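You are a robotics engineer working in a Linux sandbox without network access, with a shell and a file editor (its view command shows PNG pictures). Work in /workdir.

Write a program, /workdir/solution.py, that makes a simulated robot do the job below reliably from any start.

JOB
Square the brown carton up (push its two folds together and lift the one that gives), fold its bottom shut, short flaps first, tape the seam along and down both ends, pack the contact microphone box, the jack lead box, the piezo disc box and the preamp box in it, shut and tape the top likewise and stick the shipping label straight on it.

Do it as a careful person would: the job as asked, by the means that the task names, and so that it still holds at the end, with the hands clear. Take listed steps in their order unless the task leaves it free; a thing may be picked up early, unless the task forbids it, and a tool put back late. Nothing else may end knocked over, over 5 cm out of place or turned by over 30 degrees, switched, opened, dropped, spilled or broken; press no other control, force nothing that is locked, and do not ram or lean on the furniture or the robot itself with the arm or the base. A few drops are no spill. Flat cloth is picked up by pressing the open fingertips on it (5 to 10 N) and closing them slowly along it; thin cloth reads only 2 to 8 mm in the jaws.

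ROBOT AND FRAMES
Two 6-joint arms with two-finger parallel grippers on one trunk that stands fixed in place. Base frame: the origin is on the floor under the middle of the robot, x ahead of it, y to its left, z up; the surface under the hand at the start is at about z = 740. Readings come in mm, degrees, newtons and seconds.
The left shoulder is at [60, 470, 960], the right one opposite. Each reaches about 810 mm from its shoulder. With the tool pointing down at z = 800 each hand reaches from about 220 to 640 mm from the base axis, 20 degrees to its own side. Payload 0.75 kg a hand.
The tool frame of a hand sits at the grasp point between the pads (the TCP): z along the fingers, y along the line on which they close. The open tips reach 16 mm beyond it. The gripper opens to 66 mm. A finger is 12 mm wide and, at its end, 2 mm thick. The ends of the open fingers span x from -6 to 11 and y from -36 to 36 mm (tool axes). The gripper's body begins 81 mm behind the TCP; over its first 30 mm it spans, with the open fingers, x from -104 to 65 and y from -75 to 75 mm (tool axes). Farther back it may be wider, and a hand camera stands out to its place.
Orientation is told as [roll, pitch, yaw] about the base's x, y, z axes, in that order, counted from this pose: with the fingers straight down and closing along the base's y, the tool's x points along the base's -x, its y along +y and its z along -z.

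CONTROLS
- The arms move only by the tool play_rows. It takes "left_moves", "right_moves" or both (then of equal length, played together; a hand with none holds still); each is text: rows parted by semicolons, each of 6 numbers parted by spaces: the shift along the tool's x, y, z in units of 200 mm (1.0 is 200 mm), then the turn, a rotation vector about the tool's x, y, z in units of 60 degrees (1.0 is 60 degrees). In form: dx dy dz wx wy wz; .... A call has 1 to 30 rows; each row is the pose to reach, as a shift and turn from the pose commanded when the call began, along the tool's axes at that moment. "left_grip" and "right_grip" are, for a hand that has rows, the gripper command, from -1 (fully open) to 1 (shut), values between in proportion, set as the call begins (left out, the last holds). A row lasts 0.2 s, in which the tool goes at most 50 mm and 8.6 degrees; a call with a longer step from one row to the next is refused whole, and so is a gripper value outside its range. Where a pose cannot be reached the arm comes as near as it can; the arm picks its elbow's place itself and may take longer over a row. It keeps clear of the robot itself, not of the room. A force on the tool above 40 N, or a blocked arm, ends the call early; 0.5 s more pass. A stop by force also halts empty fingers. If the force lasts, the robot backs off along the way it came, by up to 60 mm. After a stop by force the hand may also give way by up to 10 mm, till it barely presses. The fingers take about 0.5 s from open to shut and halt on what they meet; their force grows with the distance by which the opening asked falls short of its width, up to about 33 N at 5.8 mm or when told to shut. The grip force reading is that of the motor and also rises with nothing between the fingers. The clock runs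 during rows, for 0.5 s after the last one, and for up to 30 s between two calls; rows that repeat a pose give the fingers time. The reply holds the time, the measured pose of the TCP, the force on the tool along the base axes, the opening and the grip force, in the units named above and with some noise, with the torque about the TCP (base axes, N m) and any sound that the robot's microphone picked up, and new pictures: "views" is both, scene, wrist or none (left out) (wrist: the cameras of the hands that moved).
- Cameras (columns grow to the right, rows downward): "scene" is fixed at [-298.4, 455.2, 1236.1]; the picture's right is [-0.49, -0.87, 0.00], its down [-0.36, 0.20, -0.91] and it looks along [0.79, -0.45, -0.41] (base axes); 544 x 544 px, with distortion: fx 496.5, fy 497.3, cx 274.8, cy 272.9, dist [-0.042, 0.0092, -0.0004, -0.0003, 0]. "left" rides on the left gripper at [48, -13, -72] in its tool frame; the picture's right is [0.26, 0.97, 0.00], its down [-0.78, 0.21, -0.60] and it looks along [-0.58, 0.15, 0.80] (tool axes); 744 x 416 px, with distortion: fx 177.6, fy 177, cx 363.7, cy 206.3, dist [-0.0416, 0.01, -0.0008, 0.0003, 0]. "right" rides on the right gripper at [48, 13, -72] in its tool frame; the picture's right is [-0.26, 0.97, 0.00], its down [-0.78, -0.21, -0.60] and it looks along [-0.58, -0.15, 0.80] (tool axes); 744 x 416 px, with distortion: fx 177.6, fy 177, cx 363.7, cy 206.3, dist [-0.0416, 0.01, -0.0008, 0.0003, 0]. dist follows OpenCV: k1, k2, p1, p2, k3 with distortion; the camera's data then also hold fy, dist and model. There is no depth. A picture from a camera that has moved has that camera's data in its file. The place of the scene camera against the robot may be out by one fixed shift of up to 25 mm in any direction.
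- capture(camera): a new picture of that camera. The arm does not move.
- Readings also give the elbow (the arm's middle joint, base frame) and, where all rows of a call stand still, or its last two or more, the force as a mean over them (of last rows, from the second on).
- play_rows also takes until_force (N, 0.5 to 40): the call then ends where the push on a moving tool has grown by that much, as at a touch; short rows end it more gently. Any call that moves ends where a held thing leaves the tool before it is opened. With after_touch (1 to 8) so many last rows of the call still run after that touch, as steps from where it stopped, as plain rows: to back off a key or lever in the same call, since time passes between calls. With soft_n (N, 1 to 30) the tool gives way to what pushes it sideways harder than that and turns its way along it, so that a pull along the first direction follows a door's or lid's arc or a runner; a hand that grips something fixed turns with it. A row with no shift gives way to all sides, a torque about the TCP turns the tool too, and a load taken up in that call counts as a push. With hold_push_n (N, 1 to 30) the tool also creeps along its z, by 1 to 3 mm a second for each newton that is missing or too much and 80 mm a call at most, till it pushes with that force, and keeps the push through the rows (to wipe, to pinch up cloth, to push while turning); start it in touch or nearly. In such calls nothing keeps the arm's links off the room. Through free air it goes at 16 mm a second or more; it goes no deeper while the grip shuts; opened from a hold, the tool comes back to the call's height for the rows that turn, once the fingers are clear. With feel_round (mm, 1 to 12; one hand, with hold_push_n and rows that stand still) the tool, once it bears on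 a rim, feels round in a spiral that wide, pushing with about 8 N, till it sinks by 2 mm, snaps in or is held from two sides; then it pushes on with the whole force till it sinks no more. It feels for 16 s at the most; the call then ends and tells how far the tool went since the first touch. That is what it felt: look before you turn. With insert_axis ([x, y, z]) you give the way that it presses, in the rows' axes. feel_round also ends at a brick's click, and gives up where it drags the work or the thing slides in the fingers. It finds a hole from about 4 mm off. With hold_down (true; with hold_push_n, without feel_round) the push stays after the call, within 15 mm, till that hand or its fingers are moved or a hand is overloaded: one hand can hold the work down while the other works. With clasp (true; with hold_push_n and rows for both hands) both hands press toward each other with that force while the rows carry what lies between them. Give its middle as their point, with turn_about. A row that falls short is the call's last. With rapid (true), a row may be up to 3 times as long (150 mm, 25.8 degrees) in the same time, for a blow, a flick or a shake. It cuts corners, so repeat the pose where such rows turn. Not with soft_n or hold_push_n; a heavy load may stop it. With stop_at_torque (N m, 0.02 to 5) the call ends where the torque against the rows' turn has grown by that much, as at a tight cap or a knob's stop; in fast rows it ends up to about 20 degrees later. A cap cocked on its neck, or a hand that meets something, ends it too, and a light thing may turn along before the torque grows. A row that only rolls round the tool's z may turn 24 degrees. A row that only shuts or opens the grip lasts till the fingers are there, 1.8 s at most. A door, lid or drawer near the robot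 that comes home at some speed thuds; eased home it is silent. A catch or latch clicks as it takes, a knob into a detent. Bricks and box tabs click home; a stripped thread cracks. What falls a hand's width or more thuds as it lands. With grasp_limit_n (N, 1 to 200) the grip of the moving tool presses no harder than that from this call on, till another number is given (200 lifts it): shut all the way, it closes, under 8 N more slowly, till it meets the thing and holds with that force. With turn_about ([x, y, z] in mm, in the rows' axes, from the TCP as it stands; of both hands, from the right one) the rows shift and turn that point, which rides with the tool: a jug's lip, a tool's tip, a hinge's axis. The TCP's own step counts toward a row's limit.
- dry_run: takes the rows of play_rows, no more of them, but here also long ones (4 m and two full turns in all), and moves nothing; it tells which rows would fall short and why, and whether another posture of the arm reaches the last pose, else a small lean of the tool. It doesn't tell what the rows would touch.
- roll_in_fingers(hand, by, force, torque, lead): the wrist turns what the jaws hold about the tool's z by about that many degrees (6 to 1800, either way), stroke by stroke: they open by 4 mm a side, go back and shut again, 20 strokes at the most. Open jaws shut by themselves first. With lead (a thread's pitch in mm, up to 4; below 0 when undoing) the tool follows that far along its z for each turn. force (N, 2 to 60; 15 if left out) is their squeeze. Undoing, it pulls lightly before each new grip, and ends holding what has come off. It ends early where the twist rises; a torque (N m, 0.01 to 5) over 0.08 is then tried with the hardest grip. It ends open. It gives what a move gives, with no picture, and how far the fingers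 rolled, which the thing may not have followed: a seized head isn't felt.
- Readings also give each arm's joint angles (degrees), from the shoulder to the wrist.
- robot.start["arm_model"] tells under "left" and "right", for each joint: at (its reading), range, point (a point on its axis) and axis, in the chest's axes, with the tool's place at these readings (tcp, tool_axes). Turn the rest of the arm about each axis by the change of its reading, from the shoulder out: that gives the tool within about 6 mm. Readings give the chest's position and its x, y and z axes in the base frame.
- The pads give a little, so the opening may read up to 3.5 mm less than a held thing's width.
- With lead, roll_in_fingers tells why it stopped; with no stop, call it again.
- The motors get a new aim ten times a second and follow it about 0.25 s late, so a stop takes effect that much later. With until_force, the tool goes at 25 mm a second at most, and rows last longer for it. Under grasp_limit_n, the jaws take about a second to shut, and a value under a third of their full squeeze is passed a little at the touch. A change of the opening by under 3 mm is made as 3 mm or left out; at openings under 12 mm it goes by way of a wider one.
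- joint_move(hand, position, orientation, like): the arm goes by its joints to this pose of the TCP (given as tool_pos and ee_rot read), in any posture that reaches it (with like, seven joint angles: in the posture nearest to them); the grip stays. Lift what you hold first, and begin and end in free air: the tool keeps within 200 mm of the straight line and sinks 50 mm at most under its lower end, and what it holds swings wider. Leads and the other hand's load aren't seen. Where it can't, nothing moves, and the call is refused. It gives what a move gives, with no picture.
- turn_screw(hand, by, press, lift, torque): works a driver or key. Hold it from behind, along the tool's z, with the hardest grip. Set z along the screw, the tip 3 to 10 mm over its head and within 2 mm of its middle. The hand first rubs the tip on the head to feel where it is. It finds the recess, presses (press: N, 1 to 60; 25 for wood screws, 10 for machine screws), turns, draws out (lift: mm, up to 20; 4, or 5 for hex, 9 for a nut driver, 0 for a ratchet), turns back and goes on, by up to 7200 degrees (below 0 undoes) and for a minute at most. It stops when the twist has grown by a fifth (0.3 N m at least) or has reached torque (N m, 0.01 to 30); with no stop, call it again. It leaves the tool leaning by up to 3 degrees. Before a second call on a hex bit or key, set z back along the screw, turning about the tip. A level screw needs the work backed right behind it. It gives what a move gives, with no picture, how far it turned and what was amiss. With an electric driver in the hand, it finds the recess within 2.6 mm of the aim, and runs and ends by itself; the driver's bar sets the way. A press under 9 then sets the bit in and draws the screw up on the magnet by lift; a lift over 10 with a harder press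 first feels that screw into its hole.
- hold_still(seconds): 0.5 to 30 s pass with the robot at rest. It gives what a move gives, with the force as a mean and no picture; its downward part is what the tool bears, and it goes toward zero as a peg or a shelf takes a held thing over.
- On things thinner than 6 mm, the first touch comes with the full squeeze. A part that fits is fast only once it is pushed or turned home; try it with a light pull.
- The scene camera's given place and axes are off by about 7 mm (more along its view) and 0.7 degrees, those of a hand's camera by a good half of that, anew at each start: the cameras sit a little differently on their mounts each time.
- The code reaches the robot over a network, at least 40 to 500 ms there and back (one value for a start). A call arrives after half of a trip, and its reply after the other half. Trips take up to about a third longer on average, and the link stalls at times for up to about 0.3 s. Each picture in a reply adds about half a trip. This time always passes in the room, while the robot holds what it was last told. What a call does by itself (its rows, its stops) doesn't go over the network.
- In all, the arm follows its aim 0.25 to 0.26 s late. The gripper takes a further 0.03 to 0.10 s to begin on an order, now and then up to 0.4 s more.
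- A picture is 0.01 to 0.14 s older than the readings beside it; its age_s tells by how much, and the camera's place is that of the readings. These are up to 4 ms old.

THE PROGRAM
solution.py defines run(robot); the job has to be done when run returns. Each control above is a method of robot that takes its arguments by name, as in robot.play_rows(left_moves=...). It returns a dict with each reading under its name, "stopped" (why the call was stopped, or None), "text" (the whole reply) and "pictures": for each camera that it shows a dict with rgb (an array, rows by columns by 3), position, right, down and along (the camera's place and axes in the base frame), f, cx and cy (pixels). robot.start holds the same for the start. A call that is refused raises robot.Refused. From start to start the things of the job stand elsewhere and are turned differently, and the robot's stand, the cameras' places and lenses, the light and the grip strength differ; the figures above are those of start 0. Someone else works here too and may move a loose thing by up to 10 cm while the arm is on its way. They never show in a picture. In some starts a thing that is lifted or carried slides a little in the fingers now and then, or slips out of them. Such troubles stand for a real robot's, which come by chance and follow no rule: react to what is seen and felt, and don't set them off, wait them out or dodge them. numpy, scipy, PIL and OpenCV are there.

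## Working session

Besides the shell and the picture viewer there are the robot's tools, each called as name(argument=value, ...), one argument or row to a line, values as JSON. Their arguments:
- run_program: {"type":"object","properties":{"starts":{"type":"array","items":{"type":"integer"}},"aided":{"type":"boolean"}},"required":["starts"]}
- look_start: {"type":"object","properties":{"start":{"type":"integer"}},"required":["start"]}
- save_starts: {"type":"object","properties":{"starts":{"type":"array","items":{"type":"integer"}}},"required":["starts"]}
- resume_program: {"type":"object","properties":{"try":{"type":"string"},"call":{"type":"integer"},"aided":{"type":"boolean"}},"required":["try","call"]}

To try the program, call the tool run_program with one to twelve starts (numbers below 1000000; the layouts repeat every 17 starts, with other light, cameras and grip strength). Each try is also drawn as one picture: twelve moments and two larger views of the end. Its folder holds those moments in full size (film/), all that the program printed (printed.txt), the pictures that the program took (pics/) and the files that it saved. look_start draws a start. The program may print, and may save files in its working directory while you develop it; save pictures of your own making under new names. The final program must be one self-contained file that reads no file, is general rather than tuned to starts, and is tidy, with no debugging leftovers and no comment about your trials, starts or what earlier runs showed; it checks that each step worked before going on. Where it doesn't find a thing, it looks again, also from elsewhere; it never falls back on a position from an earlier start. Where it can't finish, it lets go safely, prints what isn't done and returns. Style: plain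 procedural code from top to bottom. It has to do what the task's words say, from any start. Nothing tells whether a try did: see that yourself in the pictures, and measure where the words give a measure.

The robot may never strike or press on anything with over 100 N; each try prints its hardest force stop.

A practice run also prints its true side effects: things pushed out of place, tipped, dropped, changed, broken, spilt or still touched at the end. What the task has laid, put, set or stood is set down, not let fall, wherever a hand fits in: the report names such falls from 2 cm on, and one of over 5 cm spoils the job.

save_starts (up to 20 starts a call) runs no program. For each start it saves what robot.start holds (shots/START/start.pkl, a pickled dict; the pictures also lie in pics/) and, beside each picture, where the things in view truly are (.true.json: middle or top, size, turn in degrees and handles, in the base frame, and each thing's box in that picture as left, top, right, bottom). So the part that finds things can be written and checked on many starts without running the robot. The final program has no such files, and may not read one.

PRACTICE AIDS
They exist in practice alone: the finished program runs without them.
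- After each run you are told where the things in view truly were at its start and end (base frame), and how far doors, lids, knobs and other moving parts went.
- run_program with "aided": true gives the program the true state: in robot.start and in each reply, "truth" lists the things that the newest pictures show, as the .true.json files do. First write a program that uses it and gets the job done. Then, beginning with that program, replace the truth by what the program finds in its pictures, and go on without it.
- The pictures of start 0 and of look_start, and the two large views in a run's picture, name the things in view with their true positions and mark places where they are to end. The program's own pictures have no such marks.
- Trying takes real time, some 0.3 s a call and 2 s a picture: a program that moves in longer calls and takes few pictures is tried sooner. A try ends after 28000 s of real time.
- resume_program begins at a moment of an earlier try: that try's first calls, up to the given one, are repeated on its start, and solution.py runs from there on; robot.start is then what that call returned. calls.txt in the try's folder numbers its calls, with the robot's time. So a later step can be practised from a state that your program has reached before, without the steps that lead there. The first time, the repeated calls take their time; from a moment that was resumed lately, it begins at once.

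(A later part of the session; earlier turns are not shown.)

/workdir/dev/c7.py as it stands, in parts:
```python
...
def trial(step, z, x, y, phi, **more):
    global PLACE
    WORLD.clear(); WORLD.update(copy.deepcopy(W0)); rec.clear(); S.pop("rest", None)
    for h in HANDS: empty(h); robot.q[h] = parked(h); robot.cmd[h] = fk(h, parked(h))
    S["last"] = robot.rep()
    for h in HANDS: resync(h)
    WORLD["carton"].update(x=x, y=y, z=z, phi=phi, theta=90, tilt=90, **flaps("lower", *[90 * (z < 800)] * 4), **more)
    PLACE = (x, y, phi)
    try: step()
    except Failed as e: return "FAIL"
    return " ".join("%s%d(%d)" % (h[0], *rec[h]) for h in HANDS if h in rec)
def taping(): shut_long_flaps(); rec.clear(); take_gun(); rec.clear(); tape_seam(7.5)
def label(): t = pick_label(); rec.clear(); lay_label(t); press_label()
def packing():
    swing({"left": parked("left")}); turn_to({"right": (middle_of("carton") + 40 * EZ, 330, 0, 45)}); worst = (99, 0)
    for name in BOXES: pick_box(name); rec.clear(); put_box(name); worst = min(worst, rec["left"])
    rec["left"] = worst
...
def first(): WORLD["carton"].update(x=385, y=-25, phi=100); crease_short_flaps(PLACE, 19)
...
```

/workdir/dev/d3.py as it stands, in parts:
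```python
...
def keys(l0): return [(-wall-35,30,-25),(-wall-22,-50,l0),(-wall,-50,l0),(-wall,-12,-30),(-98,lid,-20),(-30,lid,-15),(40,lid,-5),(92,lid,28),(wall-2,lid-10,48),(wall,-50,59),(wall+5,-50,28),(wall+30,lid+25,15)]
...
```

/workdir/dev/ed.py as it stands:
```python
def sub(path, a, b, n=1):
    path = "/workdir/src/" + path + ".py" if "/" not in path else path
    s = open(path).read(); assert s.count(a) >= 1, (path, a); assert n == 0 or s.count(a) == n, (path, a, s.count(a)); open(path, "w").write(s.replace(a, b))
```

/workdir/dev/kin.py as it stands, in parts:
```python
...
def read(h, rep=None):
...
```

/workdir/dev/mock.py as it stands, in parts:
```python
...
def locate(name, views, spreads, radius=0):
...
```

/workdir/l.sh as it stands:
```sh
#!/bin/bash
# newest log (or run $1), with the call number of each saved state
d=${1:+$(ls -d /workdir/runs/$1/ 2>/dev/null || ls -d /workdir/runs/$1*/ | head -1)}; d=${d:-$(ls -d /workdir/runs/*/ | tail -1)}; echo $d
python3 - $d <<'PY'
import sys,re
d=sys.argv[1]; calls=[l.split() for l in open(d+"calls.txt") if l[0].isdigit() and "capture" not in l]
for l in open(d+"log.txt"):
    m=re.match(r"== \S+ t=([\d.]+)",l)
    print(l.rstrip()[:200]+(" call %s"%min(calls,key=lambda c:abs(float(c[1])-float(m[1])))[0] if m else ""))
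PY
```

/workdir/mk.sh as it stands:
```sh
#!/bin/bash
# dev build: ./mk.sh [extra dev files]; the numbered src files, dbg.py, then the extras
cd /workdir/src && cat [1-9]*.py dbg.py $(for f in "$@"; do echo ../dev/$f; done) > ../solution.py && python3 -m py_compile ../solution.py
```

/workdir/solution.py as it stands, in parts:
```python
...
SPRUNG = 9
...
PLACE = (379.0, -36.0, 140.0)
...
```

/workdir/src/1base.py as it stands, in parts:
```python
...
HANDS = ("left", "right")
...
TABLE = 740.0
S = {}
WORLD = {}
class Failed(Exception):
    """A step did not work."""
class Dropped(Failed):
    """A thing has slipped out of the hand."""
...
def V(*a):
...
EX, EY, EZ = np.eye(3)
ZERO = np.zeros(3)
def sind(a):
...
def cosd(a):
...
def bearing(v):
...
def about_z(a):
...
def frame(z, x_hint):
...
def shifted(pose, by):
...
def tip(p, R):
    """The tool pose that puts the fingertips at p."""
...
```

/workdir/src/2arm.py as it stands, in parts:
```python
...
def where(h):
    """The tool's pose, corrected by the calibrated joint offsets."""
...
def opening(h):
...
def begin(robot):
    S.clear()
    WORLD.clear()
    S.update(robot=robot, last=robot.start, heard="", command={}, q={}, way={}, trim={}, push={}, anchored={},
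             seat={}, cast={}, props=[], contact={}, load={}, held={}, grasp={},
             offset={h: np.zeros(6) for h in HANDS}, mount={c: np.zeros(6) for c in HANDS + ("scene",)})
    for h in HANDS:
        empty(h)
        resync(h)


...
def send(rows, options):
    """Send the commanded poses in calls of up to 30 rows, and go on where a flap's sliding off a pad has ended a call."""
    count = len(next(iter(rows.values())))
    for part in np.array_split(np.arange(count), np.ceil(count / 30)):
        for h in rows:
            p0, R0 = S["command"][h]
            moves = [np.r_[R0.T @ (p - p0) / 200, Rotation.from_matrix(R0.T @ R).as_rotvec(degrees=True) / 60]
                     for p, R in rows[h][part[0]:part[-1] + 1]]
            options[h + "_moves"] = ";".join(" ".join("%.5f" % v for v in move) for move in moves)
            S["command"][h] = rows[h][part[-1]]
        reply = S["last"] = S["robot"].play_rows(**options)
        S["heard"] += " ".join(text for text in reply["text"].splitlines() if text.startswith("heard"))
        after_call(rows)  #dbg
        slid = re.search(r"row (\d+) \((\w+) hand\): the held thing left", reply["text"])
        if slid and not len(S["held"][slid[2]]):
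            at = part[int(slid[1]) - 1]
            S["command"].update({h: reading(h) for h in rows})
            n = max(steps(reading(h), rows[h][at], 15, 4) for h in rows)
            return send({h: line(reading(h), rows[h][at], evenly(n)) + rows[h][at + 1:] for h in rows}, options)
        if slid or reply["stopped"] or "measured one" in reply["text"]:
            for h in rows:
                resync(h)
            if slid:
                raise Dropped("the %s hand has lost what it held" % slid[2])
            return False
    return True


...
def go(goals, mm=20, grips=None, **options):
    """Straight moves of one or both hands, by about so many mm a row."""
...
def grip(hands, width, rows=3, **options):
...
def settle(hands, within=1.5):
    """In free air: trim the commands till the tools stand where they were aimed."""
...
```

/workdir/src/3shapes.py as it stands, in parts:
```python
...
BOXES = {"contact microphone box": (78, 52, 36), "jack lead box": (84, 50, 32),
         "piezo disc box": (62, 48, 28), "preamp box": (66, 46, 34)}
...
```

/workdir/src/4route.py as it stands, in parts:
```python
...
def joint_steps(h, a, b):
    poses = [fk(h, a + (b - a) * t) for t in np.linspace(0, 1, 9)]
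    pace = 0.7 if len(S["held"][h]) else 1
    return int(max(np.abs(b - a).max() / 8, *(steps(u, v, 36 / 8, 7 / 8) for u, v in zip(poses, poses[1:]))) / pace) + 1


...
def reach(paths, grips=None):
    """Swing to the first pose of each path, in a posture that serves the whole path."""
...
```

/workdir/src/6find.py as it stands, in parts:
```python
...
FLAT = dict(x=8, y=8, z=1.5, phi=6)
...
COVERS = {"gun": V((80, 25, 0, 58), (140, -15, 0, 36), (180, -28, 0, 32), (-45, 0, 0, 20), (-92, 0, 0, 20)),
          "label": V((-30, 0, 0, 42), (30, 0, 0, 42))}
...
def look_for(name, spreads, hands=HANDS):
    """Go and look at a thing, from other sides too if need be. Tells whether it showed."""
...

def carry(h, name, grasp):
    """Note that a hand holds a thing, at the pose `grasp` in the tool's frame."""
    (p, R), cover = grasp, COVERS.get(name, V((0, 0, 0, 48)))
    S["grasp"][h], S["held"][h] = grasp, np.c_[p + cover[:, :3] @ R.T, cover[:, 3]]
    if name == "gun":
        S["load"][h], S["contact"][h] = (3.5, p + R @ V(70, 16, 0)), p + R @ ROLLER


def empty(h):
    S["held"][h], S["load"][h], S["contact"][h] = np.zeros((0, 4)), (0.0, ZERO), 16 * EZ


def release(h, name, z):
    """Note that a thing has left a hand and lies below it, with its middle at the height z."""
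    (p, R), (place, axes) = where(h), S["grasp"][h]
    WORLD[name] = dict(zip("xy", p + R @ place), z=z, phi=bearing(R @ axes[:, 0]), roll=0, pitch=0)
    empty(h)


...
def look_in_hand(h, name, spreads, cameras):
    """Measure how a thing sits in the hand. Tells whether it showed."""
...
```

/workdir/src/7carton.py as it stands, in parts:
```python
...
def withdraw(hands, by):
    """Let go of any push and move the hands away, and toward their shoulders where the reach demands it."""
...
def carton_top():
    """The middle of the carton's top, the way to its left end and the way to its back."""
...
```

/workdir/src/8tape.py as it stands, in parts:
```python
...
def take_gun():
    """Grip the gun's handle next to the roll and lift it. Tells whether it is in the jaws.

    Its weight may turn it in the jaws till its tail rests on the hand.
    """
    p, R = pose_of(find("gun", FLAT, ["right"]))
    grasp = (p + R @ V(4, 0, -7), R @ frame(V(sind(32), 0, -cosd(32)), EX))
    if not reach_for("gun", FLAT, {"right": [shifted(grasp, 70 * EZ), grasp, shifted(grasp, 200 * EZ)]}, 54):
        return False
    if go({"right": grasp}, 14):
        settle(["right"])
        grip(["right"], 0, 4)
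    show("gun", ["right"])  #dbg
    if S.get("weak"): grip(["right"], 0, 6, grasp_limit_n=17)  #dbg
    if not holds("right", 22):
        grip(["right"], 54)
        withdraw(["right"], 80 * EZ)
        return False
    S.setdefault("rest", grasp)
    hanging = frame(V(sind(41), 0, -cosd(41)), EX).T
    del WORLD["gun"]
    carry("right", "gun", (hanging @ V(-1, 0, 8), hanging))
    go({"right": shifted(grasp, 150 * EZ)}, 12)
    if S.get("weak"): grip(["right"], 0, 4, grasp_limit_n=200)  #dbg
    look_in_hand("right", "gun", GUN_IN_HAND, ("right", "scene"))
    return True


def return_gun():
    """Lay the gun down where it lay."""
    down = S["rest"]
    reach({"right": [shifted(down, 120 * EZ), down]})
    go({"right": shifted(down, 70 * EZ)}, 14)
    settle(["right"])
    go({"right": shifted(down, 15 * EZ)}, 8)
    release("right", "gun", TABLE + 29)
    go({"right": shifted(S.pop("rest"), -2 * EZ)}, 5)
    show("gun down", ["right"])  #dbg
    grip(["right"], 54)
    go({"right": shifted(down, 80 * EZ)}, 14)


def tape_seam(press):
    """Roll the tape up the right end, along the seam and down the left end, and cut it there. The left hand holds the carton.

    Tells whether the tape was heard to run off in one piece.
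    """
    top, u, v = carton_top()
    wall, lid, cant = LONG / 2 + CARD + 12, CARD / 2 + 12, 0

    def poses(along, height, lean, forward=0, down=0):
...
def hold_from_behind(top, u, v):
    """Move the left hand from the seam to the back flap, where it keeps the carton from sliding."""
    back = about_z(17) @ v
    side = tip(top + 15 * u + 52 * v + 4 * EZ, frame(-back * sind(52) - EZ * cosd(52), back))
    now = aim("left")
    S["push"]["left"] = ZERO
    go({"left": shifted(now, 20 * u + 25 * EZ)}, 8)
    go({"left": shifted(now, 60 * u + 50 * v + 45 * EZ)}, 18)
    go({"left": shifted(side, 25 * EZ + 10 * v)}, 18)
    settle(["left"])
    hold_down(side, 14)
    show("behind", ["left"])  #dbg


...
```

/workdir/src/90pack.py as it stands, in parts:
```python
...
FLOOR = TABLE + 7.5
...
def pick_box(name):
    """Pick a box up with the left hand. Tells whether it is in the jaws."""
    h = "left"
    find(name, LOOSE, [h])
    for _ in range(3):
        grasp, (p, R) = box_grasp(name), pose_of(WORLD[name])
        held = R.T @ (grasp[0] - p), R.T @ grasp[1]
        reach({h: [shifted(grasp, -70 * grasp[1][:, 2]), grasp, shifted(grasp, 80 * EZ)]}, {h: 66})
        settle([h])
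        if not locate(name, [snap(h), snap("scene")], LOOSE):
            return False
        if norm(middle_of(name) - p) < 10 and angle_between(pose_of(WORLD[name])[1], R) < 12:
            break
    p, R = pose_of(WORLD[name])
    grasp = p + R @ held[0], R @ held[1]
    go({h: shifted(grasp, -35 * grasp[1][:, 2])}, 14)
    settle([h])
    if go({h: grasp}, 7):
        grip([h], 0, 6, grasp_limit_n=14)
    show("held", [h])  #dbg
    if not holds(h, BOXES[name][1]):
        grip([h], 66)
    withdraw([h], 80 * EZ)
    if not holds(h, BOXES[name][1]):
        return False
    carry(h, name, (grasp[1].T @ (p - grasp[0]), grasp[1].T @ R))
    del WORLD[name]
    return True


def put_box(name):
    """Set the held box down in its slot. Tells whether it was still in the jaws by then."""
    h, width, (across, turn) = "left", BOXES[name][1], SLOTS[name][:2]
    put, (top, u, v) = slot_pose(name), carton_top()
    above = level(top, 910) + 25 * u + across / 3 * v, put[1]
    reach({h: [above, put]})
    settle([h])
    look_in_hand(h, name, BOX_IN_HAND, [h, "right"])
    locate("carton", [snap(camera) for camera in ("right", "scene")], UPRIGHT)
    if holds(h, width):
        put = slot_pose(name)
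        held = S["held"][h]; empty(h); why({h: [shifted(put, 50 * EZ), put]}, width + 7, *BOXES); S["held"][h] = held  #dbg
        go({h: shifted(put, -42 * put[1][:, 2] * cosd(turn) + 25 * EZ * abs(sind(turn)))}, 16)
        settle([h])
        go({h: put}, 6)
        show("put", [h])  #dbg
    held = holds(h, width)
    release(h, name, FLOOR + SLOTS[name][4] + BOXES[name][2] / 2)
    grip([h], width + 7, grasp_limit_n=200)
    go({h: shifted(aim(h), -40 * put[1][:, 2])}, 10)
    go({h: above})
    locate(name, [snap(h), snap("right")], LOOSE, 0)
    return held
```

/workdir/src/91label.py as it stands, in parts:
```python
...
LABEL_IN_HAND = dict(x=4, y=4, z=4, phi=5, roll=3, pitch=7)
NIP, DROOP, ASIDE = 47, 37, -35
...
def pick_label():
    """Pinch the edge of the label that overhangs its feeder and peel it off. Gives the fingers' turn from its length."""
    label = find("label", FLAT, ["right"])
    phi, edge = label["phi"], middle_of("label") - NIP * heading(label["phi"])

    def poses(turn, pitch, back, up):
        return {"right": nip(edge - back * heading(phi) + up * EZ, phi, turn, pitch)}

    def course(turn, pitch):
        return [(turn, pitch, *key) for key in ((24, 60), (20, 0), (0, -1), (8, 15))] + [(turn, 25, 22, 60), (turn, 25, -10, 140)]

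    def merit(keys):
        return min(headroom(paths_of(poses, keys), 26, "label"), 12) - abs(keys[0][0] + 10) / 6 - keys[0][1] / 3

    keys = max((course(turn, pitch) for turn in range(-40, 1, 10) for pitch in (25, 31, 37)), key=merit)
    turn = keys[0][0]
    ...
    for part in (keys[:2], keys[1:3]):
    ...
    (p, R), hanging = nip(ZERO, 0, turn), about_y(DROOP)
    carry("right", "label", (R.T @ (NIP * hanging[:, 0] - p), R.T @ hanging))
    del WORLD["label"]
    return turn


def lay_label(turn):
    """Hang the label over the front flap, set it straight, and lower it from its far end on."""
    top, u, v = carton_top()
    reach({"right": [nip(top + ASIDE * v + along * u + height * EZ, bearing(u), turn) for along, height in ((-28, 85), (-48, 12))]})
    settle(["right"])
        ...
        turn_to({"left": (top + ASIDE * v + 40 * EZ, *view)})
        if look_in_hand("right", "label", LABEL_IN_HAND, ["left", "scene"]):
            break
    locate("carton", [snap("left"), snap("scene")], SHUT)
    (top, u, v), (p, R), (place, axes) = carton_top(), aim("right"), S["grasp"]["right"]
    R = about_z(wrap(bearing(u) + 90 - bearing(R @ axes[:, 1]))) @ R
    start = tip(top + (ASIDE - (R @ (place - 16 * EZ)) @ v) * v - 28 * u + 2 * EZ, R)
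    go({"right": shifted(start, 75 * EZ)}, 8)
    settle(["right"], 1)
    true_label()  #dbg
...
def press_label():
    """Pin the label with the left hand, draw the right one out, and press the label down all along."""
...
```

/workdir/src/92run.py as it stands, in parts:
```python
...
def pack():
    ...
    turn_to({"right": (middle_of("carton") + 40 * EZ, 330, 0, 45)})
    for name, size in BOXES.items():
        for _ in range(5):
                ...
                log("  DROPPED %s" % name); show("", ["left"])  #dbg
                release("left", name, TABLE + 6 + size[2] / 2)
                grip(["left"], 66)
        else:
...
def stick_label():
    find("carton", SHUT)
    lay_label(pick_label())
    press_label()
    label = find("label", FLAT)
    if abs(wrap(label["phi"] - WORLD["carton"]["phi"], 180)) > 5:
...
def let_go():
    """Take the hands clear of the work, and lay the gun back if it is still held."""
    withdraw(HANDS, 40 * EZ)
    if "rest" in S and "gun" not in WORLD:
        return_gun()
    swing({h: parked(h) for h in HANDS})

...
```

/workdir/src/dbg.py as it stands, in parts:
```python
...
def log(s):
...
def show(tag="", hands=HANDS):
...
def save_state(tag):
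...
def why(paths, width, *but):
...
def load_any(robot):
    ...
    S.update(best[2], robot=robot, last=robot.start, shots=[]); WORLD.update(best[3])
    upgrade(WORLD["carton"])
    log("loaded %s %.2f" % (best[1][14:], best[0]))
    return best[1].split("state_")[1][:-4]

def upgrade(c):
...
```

```bash
cd /workdir && cat > /tmp/e.py <<'EOF'
exec(open("dev/ed.py").read())
sub("8tape", '''    back = about_z(17) @ v
    side = tip(top + 15 * u + 52 * v + 4 * EZ, frame(-back * sind(52) - EZ * cosd(52), back))''', '''    back = about_z(16) @ v
    side = tip(top + 15 * u + 55 * v + 4 * EZ, frame(-back * sind(56) - EZ * cosd(56), back))''')
# generic laying back
src = open("src/8tape.py").read()
a, b = src.index("def return_gun():"), src.index("def tape_seam(press):")
open("src/8tape.py", "w").write(src[:a] + src[b:])
sub("8tape", '''    S.setdefault("rest", grasp)
    hanging = frame(V(sind(41), 0, -cosd(41)), EX).T
    del WORLD["gun"]
    carry("right", "gun", (hanging @ V(-1, 0, 8), hanging))
''', '''    hanging = frame(V(sind(41), 0, -cosd(41)), EX).T
    take("right", "gun", grasp, (hanging @ V(-1, 0, 8), hanging))
''')
sub("8tape", '''    if S.get("weak"): grip(["right"], 0, 6, grasp_limit_n=17)  #dbg
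''', '')
sub("8tape", '''    if S.get("weak"): grip(["right"], 0, 4, grasp_limit_n=200)  #dbg
''', '')
sub("6find", '''def carry(h, name, grasp):
    """Note that a hand holds a thing, at the pose `grasp` in the tool's frame."""
    (p, R), cover = grasp, COVERS.get(name, V((0, 0, 0, 48)))
    S["grasp"][h], S["held"][h] = grasp, np.c_[p + cover[:, :3] @ R.T, cover[:, 3]]
''', '''def take(h, name, pose, grasp):
    """Note that a hand has taken a thing up, with the tool at `pose`."""
    S["origin"].setdefault(name, (pose, WORLD.pop(name)["z"]))
    carry(h, name, grasp)


def carry(h, name, grasp):
    """Note that a hand holds a thing, at the pose `grasp` in the tool's frame."""
    (p, R), cover = grasp, COVERS.get(name, V((0, 0, 0, 48)))
    S["holding"][h], S["grasp"][h], S["held"][h] = name, grasp, np.c_[p + cover[:, :3] @ R.T, cover[:, 3]]
''')
sub("6find", '''    S["held"][h], S["load"][h], S["contact"][h] = np.zeros((0, 4)), (0.0, ZERO), 16 * EZ


def release(h, name, z):
    """Note that a thing has left a hand and lies below it, with its middle at the height z."""
    (p, R), (place, axes) = where(h), S["grasp"][h]
    WORLD[name] = dict(zip("xy", p + R @ place), z=z, phi=bearing(R @ axes[:, 0]), roll=0, pitch=0)
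    empty(h)
''', '''    S["holding"][h], S["held"][h], S["load"][h], S["contact"][h] = None, np.zeros((0, 4)), (0.0, ZERO), 16 * EZ


def release(h, z=None):
    """Note that a thing has left a hand and lies below it, with its middle at the height z or else as high as at first."""
    name, (p, R), (place, axes) = S["holding"][h], where(h), S["grasp"][h]
    WORLD[name] = dict(zip("xy", p + R @ place), z=z or S["origin"][name][1], phi=bearing(R @ axes[:, 0]), roll=0, pitch=0)
    empty(h)


def lay_back(h):
    """Lay what a hand holds down where it lay at first."""
    down = S["origin"][S["holding"][h]][0]
    reach({h: [shifted(down, 120 * EZ), down]})
    go({h: shifted(down, 70 * EZ)}, 14)
    settle([h])
    go({h: shifted(down, 15 * EZ)}, 8)
    release(h)
    go({h: shifted(down, -2 * EZ)}, 5)
    show("laid back", [h])  #dbg
    grip([h], opening(h) + 32, grasp_limit_n=200)
    go({h: shifted(down, 80 * EZ)}, 14)
''')
sub("2arm", '''seat={}, cast={}, props=[], contact={}, load={}, held={}, grasp={},''', '''seat={}, cast={}, props=[], contact={}, load={}, holding={}, held={}, grasp={}, origin={},''')
sub("2arm", '''if slid and not len(S["held"][slid[2]]):''', '''if slid and not S["holding"][slid[2]]:''')
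sub("2arm", '''raise Dropped("the %s hand has lost what it held" % slid[2])''', '''raise Dropped("the %s has slipped out of the hand" % S["holding"][slid[2]])''')
sub("4route", '''pace = 0.7 if len(S["held"][h]) else 1''', '''pace = 0.7 if S["holding"][h] else 1''')
sub("90pack", '''    carry(h, name, (grasp[1].T @ (p - grasp[0]), grasp[1].T @ R))
    del WORLD[name]
''', '''    take(h, name, grasp, (grasp[1].T @ (p - grasp[0]), grasp[1].T @ R))
''')
sub("90pack", '''held = S["held"][h]; empty(h); why({h: [shifted(put, 50 * EZ), put]}, width + 7, *BOXES); S["held"][h] = held''', '''empty(h); why({h: [shifted(put, 50 * EZ), put]}, width + 7, *BOXES); carry(h, name, S["grasp"][h])''')
sub("90pack", "release(h, name, FLOOR +", "release(h, FLOOR +")
sub("91label", '''    carry("right", "label", (R.T @ (NIP * hanging[:, 0] - p), R.T @ hanging))
    del WORLD["label"]
''', '''    take("right", "label", poses(*keys[2])["right"], (R.T @ (NIP * hanging[:, 0] - p), R.T @ hanging))
''')
sub("91label", '''def lay_label(turn):
    """Hang the label over the front flap, set it straight, and lower it from its far end on."""
    top, u, v = carton_top()
''', '''def show_label(turn):
    """Hang the label over the front flap and look at it. Tells whether it showed in the hand."""
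    top, u, v = carton_top()
''')
sub("91label", '''        if look_in_hand("right", "label", LABEL_IN_HAND, ["left", "scene"]):
            break
    locate(''', '''        if look_in_hand("right", "label", LABEL_IN_HAND, ["left", "scene"]):
            return True
    return False


def lay_label():
    """Set the hanging label straight, and lower it from its far end on."""
    locate(''')
sub("92run", '''            return_gun()
            return whole''', '''            lay_back("right")
            return whole''')
sub("92run", '''            release("right", "gun", TABLE + 29)
''', '''            release("right")
''')
sub("92run", '''                release("left", name, TABLE + 6 + size[2] / 2)
''', '''                release("left")
''')
sub("92run", "for name, size in BOXES.items():", "for name in BOXES:")
sub("92run", '''    lay_label(pick_label())
    press_label()
''', '''    for _ in range(3):
        on_feeder = dict(WORLD["label"])
        if show_label(pick_label()):
            break
        WORLD["label"] = on_feeder
        if not look_for("label", FLAT, ["right"]):
            raise Failed("the label is lost")
        empty("right")
    else:
        raise Failed("the label does not come off its feeder")
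    save_state("label")  #dbg
    lay_label()
    press_label()
''')
sub("92run", '''    """Take the hands clear of the work, and lay the gun back if it is still held."""
    withdraw(HANDS, 40 * EZ)
    if "rest" in S and "gun" not in WORLD:
        return_gun()
''', '''    """Take the hands clear of the work, and lay back what they still hold."""
    withdraw(HANDS, 40 * EZ)
    for h in HANDS:
        if S["holding"][h]:
            lay_back(h)
''')
sub("dbg", '''    upgrade(WORLD["carton"])
    log("loaded''', '''    upgrade(WORLD["carton"])
    if "origin" not in best[2]: S["origin"], S["holding"] = {}, {h: None for h in HANDS}
    log("loaded''')
EOF
python3 /tmp/e.py && sed -i 's/; S.pop("rest", None)//; s/t = pick_label(); rec.clear(); lay_label(t)/t = pick_label(); rec.clear(); show_label(t); lay_label()/' dev/c5.py dev/c7.py && ./mk.sh fa.py && python3 dev/mock.py 0 5 11 16 2>&1 | tail -12; cat dev/fa.py
```

```text
The carton is packed, taped and labelled.
mock 0 ok: 365 calls, t=879, cpu 6.4
The carton is packed, taped and labelled.
mock 5 ok: 367 calls, t=888, cpu 7.0
The carton is packed, taped and labelled.
mock 11 ok: 364 calls, t=884, cpu 6.7
The carton is packed, taped and labelled.
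mock 16 ok: 372 calls, t=886, cpu 6.3
_run = run
def run(robot):
    guarded(lambda: _run(robot))
```

```bash
cd /workdir && ./mk.sh fa.py && grep -c "" solution.py && grep -n "def lay_back\|def take(\|def show_label\|^PLACE" solution.py
```

```text
2139
943:def take(h, name, pose, grasp):
968:def lay_back(h):
1054:PLACE = (379.0, -36.0, 140.0)
1681:def show_label(turn):
```

run_program(
  starts=[4,7,11,13],
  aided=true,
)

```text
start 4: the program ran to its end; ended at 2957 s after 1861 calls; force stops 0; side effects: none; picture: runs/084_start4/film.png
truly, at the start (base frame, mm): brown carton middle [425.0, 85.0, 742.0], turned -90.0 degrees; contact microphone box middle [535.0, 446.0, 767.0], turned 92.0 degrees; brown carton inside top [382.0, 85.0, 818.0], turned -90.0 degrees; jack lead box middle [384.0, 455.0, 765.0], turned 76.0 degrees; piezo disc box middle [552.0, 274.0, 763.0], turned -151.0 degrees; preamp box middle [358.0, 351.0, 766.0], turned -29.0 degrees; shipping label middle [425.0, -417.0, 815.0], turned -87.0 degrees; brown carton back bottom flap middle [338.0, -65.0, 751.0], turned to 0.0 degrees (shut 90.0, open 0.0); order board middle [426.0, 363.0, 744.0], turned -93.0 degrees; brown carton front bottom flap middle [338.0, 85.0, 742.0], turned to 0.0 degrees (shut 90.0, open 0.0); brown carton back wall middle [425.0, -65.0, 751.0], turned to 178.0 degrees (shut 90.0, open 0.0); brown carton left bottom flap middle [342.0, 115.0, 748.0], turned to 0.0 degrees (shut 90.0, open 0.0); brown carton left wall middle [425.0, 115.0, 748.0], turned to 2.0 degrees (shut 90.0, open 0.0); brown carton back top flap middle [511.0, -65.0, 751.0], turned to 0.0 degrees (shut 90.0, open 0.0); brown carton front top flap middle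 [511.0, 85.0, 742.0], turned to 0.0 degrees (shut 90.0, open 0.0); brown carton left top flap middle [507.0, 115.0, 748.0], turned to 0.0 degrees (shut 90.0, open 0.0)
truly, at the end (base frame, mm): brown carton middle [428.0, 17.0, 790.0], turned -41.0 degrees; shipping label middle [354.0, -68.0, 840.0], turned 50.0 degrees; label feeder middle [451.0, -415.0, 777.0], turned -87.0 degrees; order board middle [426.0, 363.0, 744.0], turned -93.0 degrees; red tape gun middle [440.0, -263.0, 769.0], turned 10.0 degrees; brown carton back top flap middle [353.0, -71.0, 838.0], turned to 90.7 degrees (shut 90.0, open 0.0); brown carton back wall middle [328.0, -100.0, 790.0], turned to 90.3 degrees (shut 90.0, open 0.0); brown carton right top flap middle [431.0, -86.0, 830.0], turned to 96.6 degrees (shut 90.0, open 0.0); brown carton right wall middle [459.0, -111.0, 790.0], turned to 89.7 degrees (shut 90.0, open 0.0); brown carton left top flap middle [326.0, 4.0, 830.0], turned to 96.4 degrees (shut 90.0, open 0.0); brown carton front top flap middle [403.0, -12.0, 838.0], turned to 90.7 degrees (shut 90.0, open 0.0); brown carton left wall middle [297.0, 28.0, 790.0], turned to 89.7 degrees (shut 90.0, open 0.0)
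truly, parts that move: brown carton back bottom flap turns from 90 (shut) to 0 (open) degrees: 0 at the start, -12.4 to 90.6 on the way, 90.2 at the end; brown carton front bottom flap turns from 90 (shut) to 0 (open) degrees: 0 at the start, -1.5 to 90.6 on the way, 90.2 at the end; brown carton back wall turns from 90 (shut) to 0 (open) degrees: 178 at the start, 45 to 178 on the way, 90.3 at the end; brown carton left bottom flap turns from 90 (shut) to 0 (open) degrees: 0 at the start, 0 to 151 on the way, 89.9 at the end; brown carton left wall turns from 90 (shut) to 0 (open) degrees: 2 at the start, 2 to 135 on the way, 89.7 at the end; brown carton back top flap turns from 90 (shut) to 0 (open) degrees: 0 at the start, -52.7 to 90.8 on the way, 90.7 at the end; brown carton front top flap turns from 90 (shut) to 0 (open) degrees: 0 at the start, -55.6 to 90.9 on the way, 90.7 at the end; brown carton left top flap turns from 90 (shut) to 0 (open) degrees: 0 at the start, -1.6 to 155.1 on the way, 96.4 at the end
The carton is packed, taped and labelled.

start 7: the program ran to its end; ended at 1144 s after 645 calls; force stops 0; side effects: none; picture: runs/084_start7/film.png
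truly, at the start (base frame, mm): brown carton middle [474.0, 35.0, 742.0], turned -90.0 degrees; contact microphone box middle [598.0, 330.0, 767.0], turned -19.0 degrees; brown carton inside top [432.0, 35.0, 818.0], turned -90.0 degrees; jack lead box middle [465.0, 425.0, 763.0], turned -5.0 degrees; piezo disc box middle [575.0, 224.0, 761.0], turned 105.0 degrees; preamp box middle [399.0, 298.0, 766.0], turned 124.0 degrees; shipping label middle [481.0, -467.0, 815.0], turned -92.0 degrees; order board middle [490.0, 316.0, 744.0], turned -77.0 degrees; brown carton back bottom flap middle [388.0, -115.0, 751.0], turned to 0.0 degrees (shut 90.0, open 0.0); brown carton front bottom flap middle [388.0, 35.0, 742.0], turned to 0.0 degrees (shut 90.0, open 0.0); brown carton left bottom flap middle [392.0, 65.0, 748.0], turned to 0.0 degrees (shut 90.0, open 0.0); brown carton back wall middle [475.0, -115.0, 751.0], turned to 178.0 degrees (shut 90.0, open 0.0); brown carton left wall middle [474.0, 65.0, 748.0], turned to 2.0 degrees (shut 90.0, open 0.0); brown carton back top flap middle [561.0, -115.0, 751.0], turned to 0.0 degrees (shut 90.0, open 0.0); brown carton left top flap middle [557.0, 65.0, 748.0], turned to 0.0 degrees (shut 90.0, open 0.0); brown carton front top flap middle [561.0, 35.0, 742.0], turned to 0.0 degrees (shut 90.0, open 0.0)
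truly, at the end (base frame, mm): brown carton middle [425.0, 19.0, 790.0], turned -40.0 degrees; shipping label middle [481.0, -466.0, 815.0], turned -92.0 degrees; order board middle [490.0, 316.0, 744.0], turned -77.0 degrees; red tape gun middle [503.0, -311.0, 769.0], turned 10.0 degrees; brown carton back top flap middle [355.0, -73.0, 838.0], turned to 90.3 degrees (shut 90.0, open 0.0); brown carton right top flap middle [429.0, -87.0, 832.0], turned to 93.4 degrees (shut 90.0, open 0.0); label feeder middle [507.0, -468.0, 777.0], turned -92.0 degrees; brown carton back wall middle [330.0, -102.0, 790.0], turned to 92.4 degrees (shut 90.0, open 0.0); brown carton right wall middle [459.0, -111.0, 790.0], turned to 87.6 degrees (shut 90.0, open 0.0); brown carton front top flap middle [400.0, -10.0, 838.0], turned to 90.4 degrees (shut 90.0, open 0.0); brown carton left top flap middle [326.0, 4.0, 832.0], turned to 92.8 degrees (shut 90.0, open 0.0); brown carton left wall middle [296.0, 27.0, 790.0], turned to 87.6 degrees (shut 90.0, open 0.0); brown carton front bottom flap middle [400.0, -10.0, 742.0], turned to 90.0 degrees (shut 90.0, open 0.0)
truly, parts that move: brown carton back bottom flap turns from 90 (shut) to 0 (open) degrees: 0 at the start, -12.3 to 90.4 on the way, 90.1 at the end; brown carton front bottom flap turns from 90 (shut) to 0 (open) degrees: 0 at the start, -1.5 to 90.4 on the way, 90 at the end; brown carton left bottom flap turns from 90 (shut) to 0 (open) degrees: 0 at the start, -0.2 to 152.7 on the way, 89.8 at the end; brown carton back wall turns from 90 (shut) to 0 (open) degrees: 178 at the start, 45 to 178 on the way, 92.4 at the end; brown carton left wall turns from 90 (shut) to 0 (open) degrees: 2 at the start, 2 to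 135 on the way, 87.6 at the end; brown carton back top flap turns from 90 (shut) to 0 (open) degrees: 0 at the start, -53.6 to 90.4 on the way, 90.3 at the end; brown carton left top flap turns from 90 (shut) to 0 (open) degrees: 0 at the start, -2 to 153.8 on the way, 92.8 at the end; brown carton front top flap turns from 90 (shut) to 0 (open) degrees: 0 at the start, -54.8 to 90.4 on the way, 90.4 at the end
Stopped, because there is no free way for the arms. Not done: sticking the label on.

start 11: the program ran to its end; ended at 355 s after 162 calls; force stops 0; side effects: none; picture: runs/084_start11/film.png
truly, at the start (base frame, mm): brown carton middle [425.0, -15.0, 742.0], turned -90.0 degrees; contact microphone box middle [569.0, 289.0, 767.0], turned 34.0 degrees; brown carton inside top [382.0, -15.0, 818.0], turned -90.0 degrees; jack lead box middle [399.0, 316.0, 765.0], turned -99.0 degrees; piezo disc box middle [532.0, 164.0, 763.0], turned 10.0 degrees; preamp box middle [399.0, 230.0, 766.0], turned -67.0 degrees; shipping label middle [428.0, -527.0, 815.0], turned -97.0 degrees; brown carton back bottom flap middle [338.0, -165.0, 751.0], turned to 0.0 degrees (shut 90.0, open 0.0); brown carton front bottom flap middle [338.0, -15.0, 742.0], turned to 0.0 degrees (shut 90.0, open 0.0); brown carton back wall middle [425.0, -165.0, 751.0], turned to 178.0 degrees (shut 90.0, open 0.0); brown carton left bottom flap middle [342.0, 15.0, 748.0], turned to 0.0 degrees (shut 90.0, open 0.0); brown carton left wall middle [424.0, 15.0, 748.0], turned to 2.0 degrees (shut 90.0, open 0.0); brown carton back top flap middle [511.0, -165.0, 751.0], turned to 0.0 degrees (shut 90.0, open 0.0); brown carton front top flap middle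 [511.0, -15.0, 742.0], turned to 0.0 degrees (shut 90.0, open 0.0); brown carton left top flap middle [507.0, 15.0, 748.0], turned to 0.0 degrees (shut 90.0, open 0.0); order board middle [452.0, 249.0, 744.0], turned -81.0 degrees
truly, at the end (base frame, mm): brown carton middle [475.0, 102.0, 924.0], turned 3.0 degrees; contact microphone box middle [569.0, 289.0, 767.0], turned 34.0 degrees; brown carton inside top [473.0, 164.0, 861.0], turned 3.0 degrees; jack lead box middle [399.0, 316.0, 765.0], turned -99.0 degrees; piezo disc box middle [534.0, 154.0, 762.0], turned 11.0 degrees; preamp box middle [399.0, 230.0, 766.0], turned -67.0 degrees; shipping label middle [428.0, -527.0, 815.0], turned -97.0 degrees; brown carton front bottom flap middle [471.0, 179.0, 914.0], turned to 52.9 degrees (shut 90.0, open 0.0); brown carton left bottom flap middle [408.0, 162.0, 861.0], turned to 89.4 degrees (shut 90.0, open 0.0); brown carton back bottom flap middle [479.0, 206.0, 824.0], turned to 51.2 degrees (shut 90.0, open 0.0); brown carton left wall middle [372.0, 118.0, 846.0], turned to 87.4 degrees (shut 90.0, open 0.0); red tape gun middle [436.0, -365.0, 769.0], turned 10.0 degrees; order board middle [452.0, 249.0, 744.0], turned -81.0 degrees; brown carton right bottom flap middle [545.0, 171.0, 863.0], turned to 88.8 degrees (shut 90.0, open 0.0); label feeder middle [454.0, -529.0, 777.0], turned -97.0 degrees; brown carton back wall middle [484.0, 145.0, 776.0], turned to 92.6 degrees (shut 90.0, open 0.0)
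truly, parts that move: brown carton back bottom flap turns from 90 (shut) to 0 (open) degrees: 0 at the start, -21.8 to 90.3 on the way, 51.2 at the end; brown carton front bottom flap turns from 90 (shut) to 0 (open) degrees: 0 at the start, -1.2 to 90.3 on the way, 52.9 at the end; brown carton back wall turns from 90 (shut) to 0 (open) degrees: 178 at the start, 45 to 178 on the way, 92.6 at the end; brown carton left bottom flap turns from 90 (shut) to 0 (open) degrees: 0 at the start, -0.4 to 151.3 on the way, 89.4 at the end; brown carton left wall turns from 90 (shut) to 0 (open) degrees: 2 at the start, 2 to 135 on the way, 87.4 at the end; brown carton back top flap turns from 90 (shut) to 0 (open) degrees: 0 at the start, -1.3 to 3.3 on the way, 2 at the end; brown carton front top flap turns from 90 (shut) to 0 (open) degrees: 0 at the start, -1.6 to 5.9 on the way, 2.1 at the end; brown carton left top flap turns from 90 (shut) to 0 (open) degrees: 0 at the start, -1.4 to 0 on the way, -1.3 at the end
Stopped, because an arm has no posture for the next step. Not done: shutting and taping the bottom; turning the carton over; packing the boxes; folding the top's short flaps; shutting and taping the top; sticking the label on.

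start 13: the program ran to its end; ended at 1094 s after 691 calls; force stops 0; side effects: none; picture: runs/084_start13/film.png
truly, at the start (base frame, mm): brown carton middle [424.0, 85.0, 742.0], turned -90.0 degrees; contact microphone box middle [609.0, 285.0, 767.0], turned 5.0 degrees; brown carton inside top [382.0, 85.0, 818.0], turned -90.0 degrees; jack lead box middle [379.0, 378.0, 765.0], turned 148.0 degrees; piezo disc box middle [323.0, 247.0, 763.0], turned 35.0 degrees; preamp box middle [450.0, 279.0, 766.0], turned 130.0 degrees; shipping label middle [400.0, -435.0, 815.0], turned -88.0 degrees; brown carton back bottom flap middle [338.0, -65.0, 751.0], turned to 0.0 degrees (shut 90.0, open 0.0); brown carton front bottom flap middle [338.0, 85.0, 742.0], turned to 0.0 degrees (shut 90.0, open 0.0); brown carton left bottom flap middle [342.0, 115.0, 748.0], turned to 0.0 degrees (shut 90.0, open 0.0); brown carton back wall middle [425.0, -65.0, 751.0], turned to 178.0 degrees (shut 90.0, open 0.0); brown carton left wall middle [424.0, 115.0, 748.0], turned to 2.0 degrees (shut 90.0, open 0.0); order board middle [464.0, 328.0, 744.0], turned -88.0 degrees; brown carton left top flap middle [507.0, 115.0, 748.0], turned to 0.0 degrees (shut 90.0, open 0.0); brown carton back top flap middle [511.0, -65.0, 751.0], turned to 0.0 degrees (shut 90.0, open 0.0); brown carton front top flap middle [511.0, 85.0, 742.0], turned to 0.0 degrees (shut 90.0, open 0.0)
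truly, at the end (base frame, mm): brown carton middle [427.0, 14.0, 790.0], turned -40.0 degrees; shipping label middle [343.0, -59.0, 840.0], turned 51.0 degrees; label feeder middle [426.0, -434.0, 777.0], turned -88.0 degrees; red tape gun middle [438.0, -261.0, 769.0], turned 8.0 degrees; order board middle [464.0, 328.0, 744.0], turned -88.0 degrees; brown carton back top flap middle [350.0, -73.0, 838.0], turned to 90.6 degrees (shut 90.0, open 0.0); brown carton back wall middle [326.0, -102.0, 790.0], turned to 89.0 degrees (shut 90.0, open 0.0); brown carton right top flap middle [429.0, -88.0, 832.0], turned to 93.8 degrees (shut 90.0, open 0.0); brown carton right wall middle [458.0, -113.0, 790.0], turned to 91.0 degrees (shut 90.0, open 0.0); brown carton front top flap middle [402.0, -15.0, 838.0], turned to 90.4 degrees (shut 90.0, open 0.0); brown carton left top flap middle [323.0, 0.0, 831.0], turned to 95.5 degrees (shut 90.0, open 0.0); brown carton left wall middle [295.0, 25.0, 790.0], turned to 91.0 degrees (shut 90.0, open 0.0)
truly, parts that move: brown carton back bottom flap turns from 90 (shut) to 0 (open) degrees: 0 at the start, -22.2 to 90.5 on the way, 90.2 at the end; brown carton front bottom flap turns from 90 (shut) to 0 (open) degrees: 0 at the start, -1.4 to 90.5 on the way, 90.2 at the end; brown carton left bottom flap turns from 90 (shut) to 0 (open) degrees: 0 at the start, 0 to 152.2 on the way, 89.9 at the end; brown carton back wall turns from 90 (shut) to 0 (open) degrees: 178 at the start, 45 to 178 on the way, 89 at the end; brown carton left wall turns from 90 (shut) to 0 (open) degrees: 2 at the start, 2 to 135 on the way, 91 at the end; brown carton left top flap turns from 90 (shut) to 0 (open) degrees: 0 at the start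, -1.4 to 158.7 on the way, 95.5 at the end; brown carton back top flap turns from 90 (shut) to 0 (open) degrees: 0 at the start, -53.4 to 90.6 on the way, 90.6 at the end; brown carton front top flap turns from 90 (shut) to 0 (open) degrees: 0 at the start, -50.1 to 90.5 on the way, 90.4 at the end
The carton is packed, taped and labelled.
```

```bash
cd /workdir && for s in 4 13 7; do echo "--- $s"; ./l.sh 084_start$s | grep -E "^==|tails|FAILED|DROPPED|MOVED|!!|cant" | cut -c1-110 | awk '{printf "%s; ", $0} END {print ""}' | sed -e 's/ t=[0-9.]*//g; s/== //g; s/grasp \[[^]]*\] //g' | cut -c1-2600; done; ./l.sh 084_start11 | sed -n '/== s2/,$p' | cut -c1-170
```

```text
--- 4
s0 call 1; s1 call 47; spread call 60; s2 call 80; s3 call 96; s4 call 112; shut call 143; gun call 154; cant 2 [128.2  33.7 131.6]; cant 0 [132.8  33.7 130.2]; taped call 233;   tails [-0.    0.06]; shut+ call 261; gun+ call 273; cant 2 [129.9  33.5 130. ]; cant 0 [133.7  33.5 127.9]; taped+ call 350;   tails [0.   0.06]; shut++ call 375; gun++ call 384; cant 0 [130.3  33.6 130.9]; cant 0 [133.6  33.6 131. ]; taped++ call 464;   tails [-0.    0.07]; shut+++ call 495; gun+++ call 509; cant 2 [127.7  33.4 130.9]; cant 0 [130.6  33.5 130.3]; taped+++ call 587;   tails [0.   0.06]; shut++++ call 614; gun++++ call 628; cant 0 [128.6  33.4 131.5]; cant 0 [131.9  33.4 131.2]; taped++++ call 707;   tails [-0.    0.07]; shut+++++ call 735; gun+++++ call 748; cant 0 [131.5  33.4 128.5]; cant 0 [133.5  33.4 128.9]; taped+++++ call 827;   tails [0.24 0.06]; s5 call 847; flipped call 865; s6 call 885; con call 916; jac call 942; pie call 970; pre call 995; s7 call 999; s8 call 1028; shut++++++ call 1057; gun++++++ call 1073; cant 2 [128.5  33.4 131. ]; cant 2 [132.1  33.4 130.9]; taped++++++ call 1148;   tails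 [0.   0.11]; shut+++++++ call 1174; gun+++++++ call 1188; cant 0 [128.5  33.6 131.8]; cant 2 [130.3  33.6 133. ]; taped+++++++ call 1267;   tails [0.   0.11]; shut++++++++ call 1293; gun++++++++ call 1306; cant 2 [131.7  33.5 130.2]; cant 2 [135.1  33.5 129.1]; taped++++++++ call 1388;   tails [0.   0.11]; shut+++++++++ call 1414; gun+++++++++ call 1428; cant 0 [128.2  33.5 130.6]; cant 2 [130.5  33.5 131.4]; taped+++++++++ call 1506;   tails [0.   0.11]; shut++++++++++ call 1533; gun++++++++++ call 1547; cant 2 [129.8  33.5 130.7]; cant 2 [134.3  33.5 128.4]; taped++++++++++ call 1631; shut+++++++++++ call 1654; gun+++++++++++ call 1668; cant 0 [131.   33.3 129. ]; cant 2 [133.3  33.3 127.6]; taped+++++++++++ call 1752;   tails [0.22 0.12]; s9 call 1770; label call 1797; 
--- 13
s0 call 1; s1 call 45; spread call 57; s2 call 76; s3 call 94;    !! 210.5 stopped in row 1 (right hand): the held thing left the tool; the commanded pose is now the measure; s4 call 111; shut call 148; gun call 162; cant 0 [157.3  31.9  90.7]; cant 0 [158.9  31.9  90.8]; taped call 239;   tails [0.24 0.11]; s5 call 255; flipped call 274; s6 call 294; con call 330; jac call 357; pie call 388; pre call 417; s7 call 421;    !! 730.6 stopped in row 2 (right hand): the held thing left the tool; the commanded pose is now the measure;    !! 768.4 stopped in row 2 (left hand): the held thing left the tool; the commanded pose is now the measured; s8 call 455; shut+ call 489; gun+ call 504; cant 0 [160.4  34.   92.2]; cant 0 [160.7  34.   92.4]; taped+ call 582;   tails [0.2  0.14]; s9 call 599; label call 625; 
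--- 7
s0 call 1; s1 call 47; spread call 59; s2 call 81; s3 call 99; s4 call 131; shut call 164; gun call 175; cant 2 [121.8  33.9 136.4]; cant 0 [123.4  33.9 136.9]; taped call 257;   tails [0.24 0.15]; s5 call 276; flipped call 295; s6 call 313; con call 341; jac call 373; pie call 402; pre call 427; s7 call 431;    !! 825.3 stopped in row 1 (right hand): the held thing left the tool; the commanded pose is now the measure; s8 call 463; shut+ call 495; gun+ call 510; cant 0 [129.6  33.3 134.5]; cant 2 [132.7  33.3 134.4]; taped+ call 594;   tails [0.21 0.15]; s9 call 612; FAILED in sticking the label on: there is no free way for the arms; 
== s2 t=186.7 call 77
  see#40 carton 0.85 [415,-40,865] phi 85 th 22 -8/-0/1/-3 || [410,-42,864] yaw -94 tilt 90 phi 85 th 22 b -8/-0/0/-0 t ?/-1/?/1
pinched t=202.6 | l [426,64,977] off [-1,0,1] F [4,-3,1] w 2.4 | r [407,-145,977] off [0,-1,0] F [1,1,4] w 2.4
twisted t=211.3 | l [369,75,986] off [-6,-5,-1] F [-8,9,-4] w 2.4 | r [399,-133,986] off [4,-4,-1] F [-5,-7,-4] w 2.5
  see#43 carton 0.87 [387,-29,866] phi 100 th 88 -8/2/-0/2 || [382,-32,864] yaw -80 tilt 90 phi 100 th 88 b -8/-0/0/1 t ?/-1/?/1
== s3 t=227.7 call 93
room 21
  see#46 carton 0.85 [386,-29,866] phi 100 th 87 -8/1/1/0 || [382,-32,864] yaw -80 tilt 90 phi 100 th 88 b -8/-0/0/1 t ?/-1/?/1
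   !! 252.1 stopped in row 1 (right hand): the held thing left the tool; the commanded pose is now the measured one
creased t=253.8 | l [371,73,893] off [2,2,0] F [-2,4,-4] w 20.5 | r [408,-133,899] off [3,-2,6] F [0,-3,-3] w 20.2
  see#49 carton 0.89 [382,-37,867] phi 142 th 87 -9/94/-0/95 || [378,-38,864] yaw -38 tilt 90 phi 141 th 87 b -8/94/-1/93 t 1/-1/1/?
== s4 t=279.5 call 113
room 39
  see#52 carton 0.89 [382,-37,866] phi 142 th 87 -9/94/-1/94 || [378,-38,864] yaw -38 tilt 90 phi 141 th 87 b -8/94/-1/93 t 1/?/1/?
     late [('l', -8)]
     late [('l', -7)]
     late [('l', -6)]
     late [('l', -5)]
     late [('l', -8)]
     late [('l', 7)]
     late [('l', 8)]
     late [('l', 7)]
     late [('l', 6)]
     late [('l', 5)]
     late [('l', -8)]
long t=341.3 | l [354,-15,933] off [2,4,1] F [1,1,12] w 66.0 | r [315,-156,976] off [0,2,-2] F [7,6,-2] w 65.8
  see#54 carton 0.89 [379,-35,867] phi 143 th 92 90/92/90/92 || [376,-36,864] yaw -37 tilt 90 phi 143 th 92 b 90/91/90/90 t 3/-1/?/?
== shut t=341.3 call 153
  see#56 gun 0.90 [400,-388,770] phi 10
FAILED in shutting and taping the bottom: an arm has no posture for the next step
```

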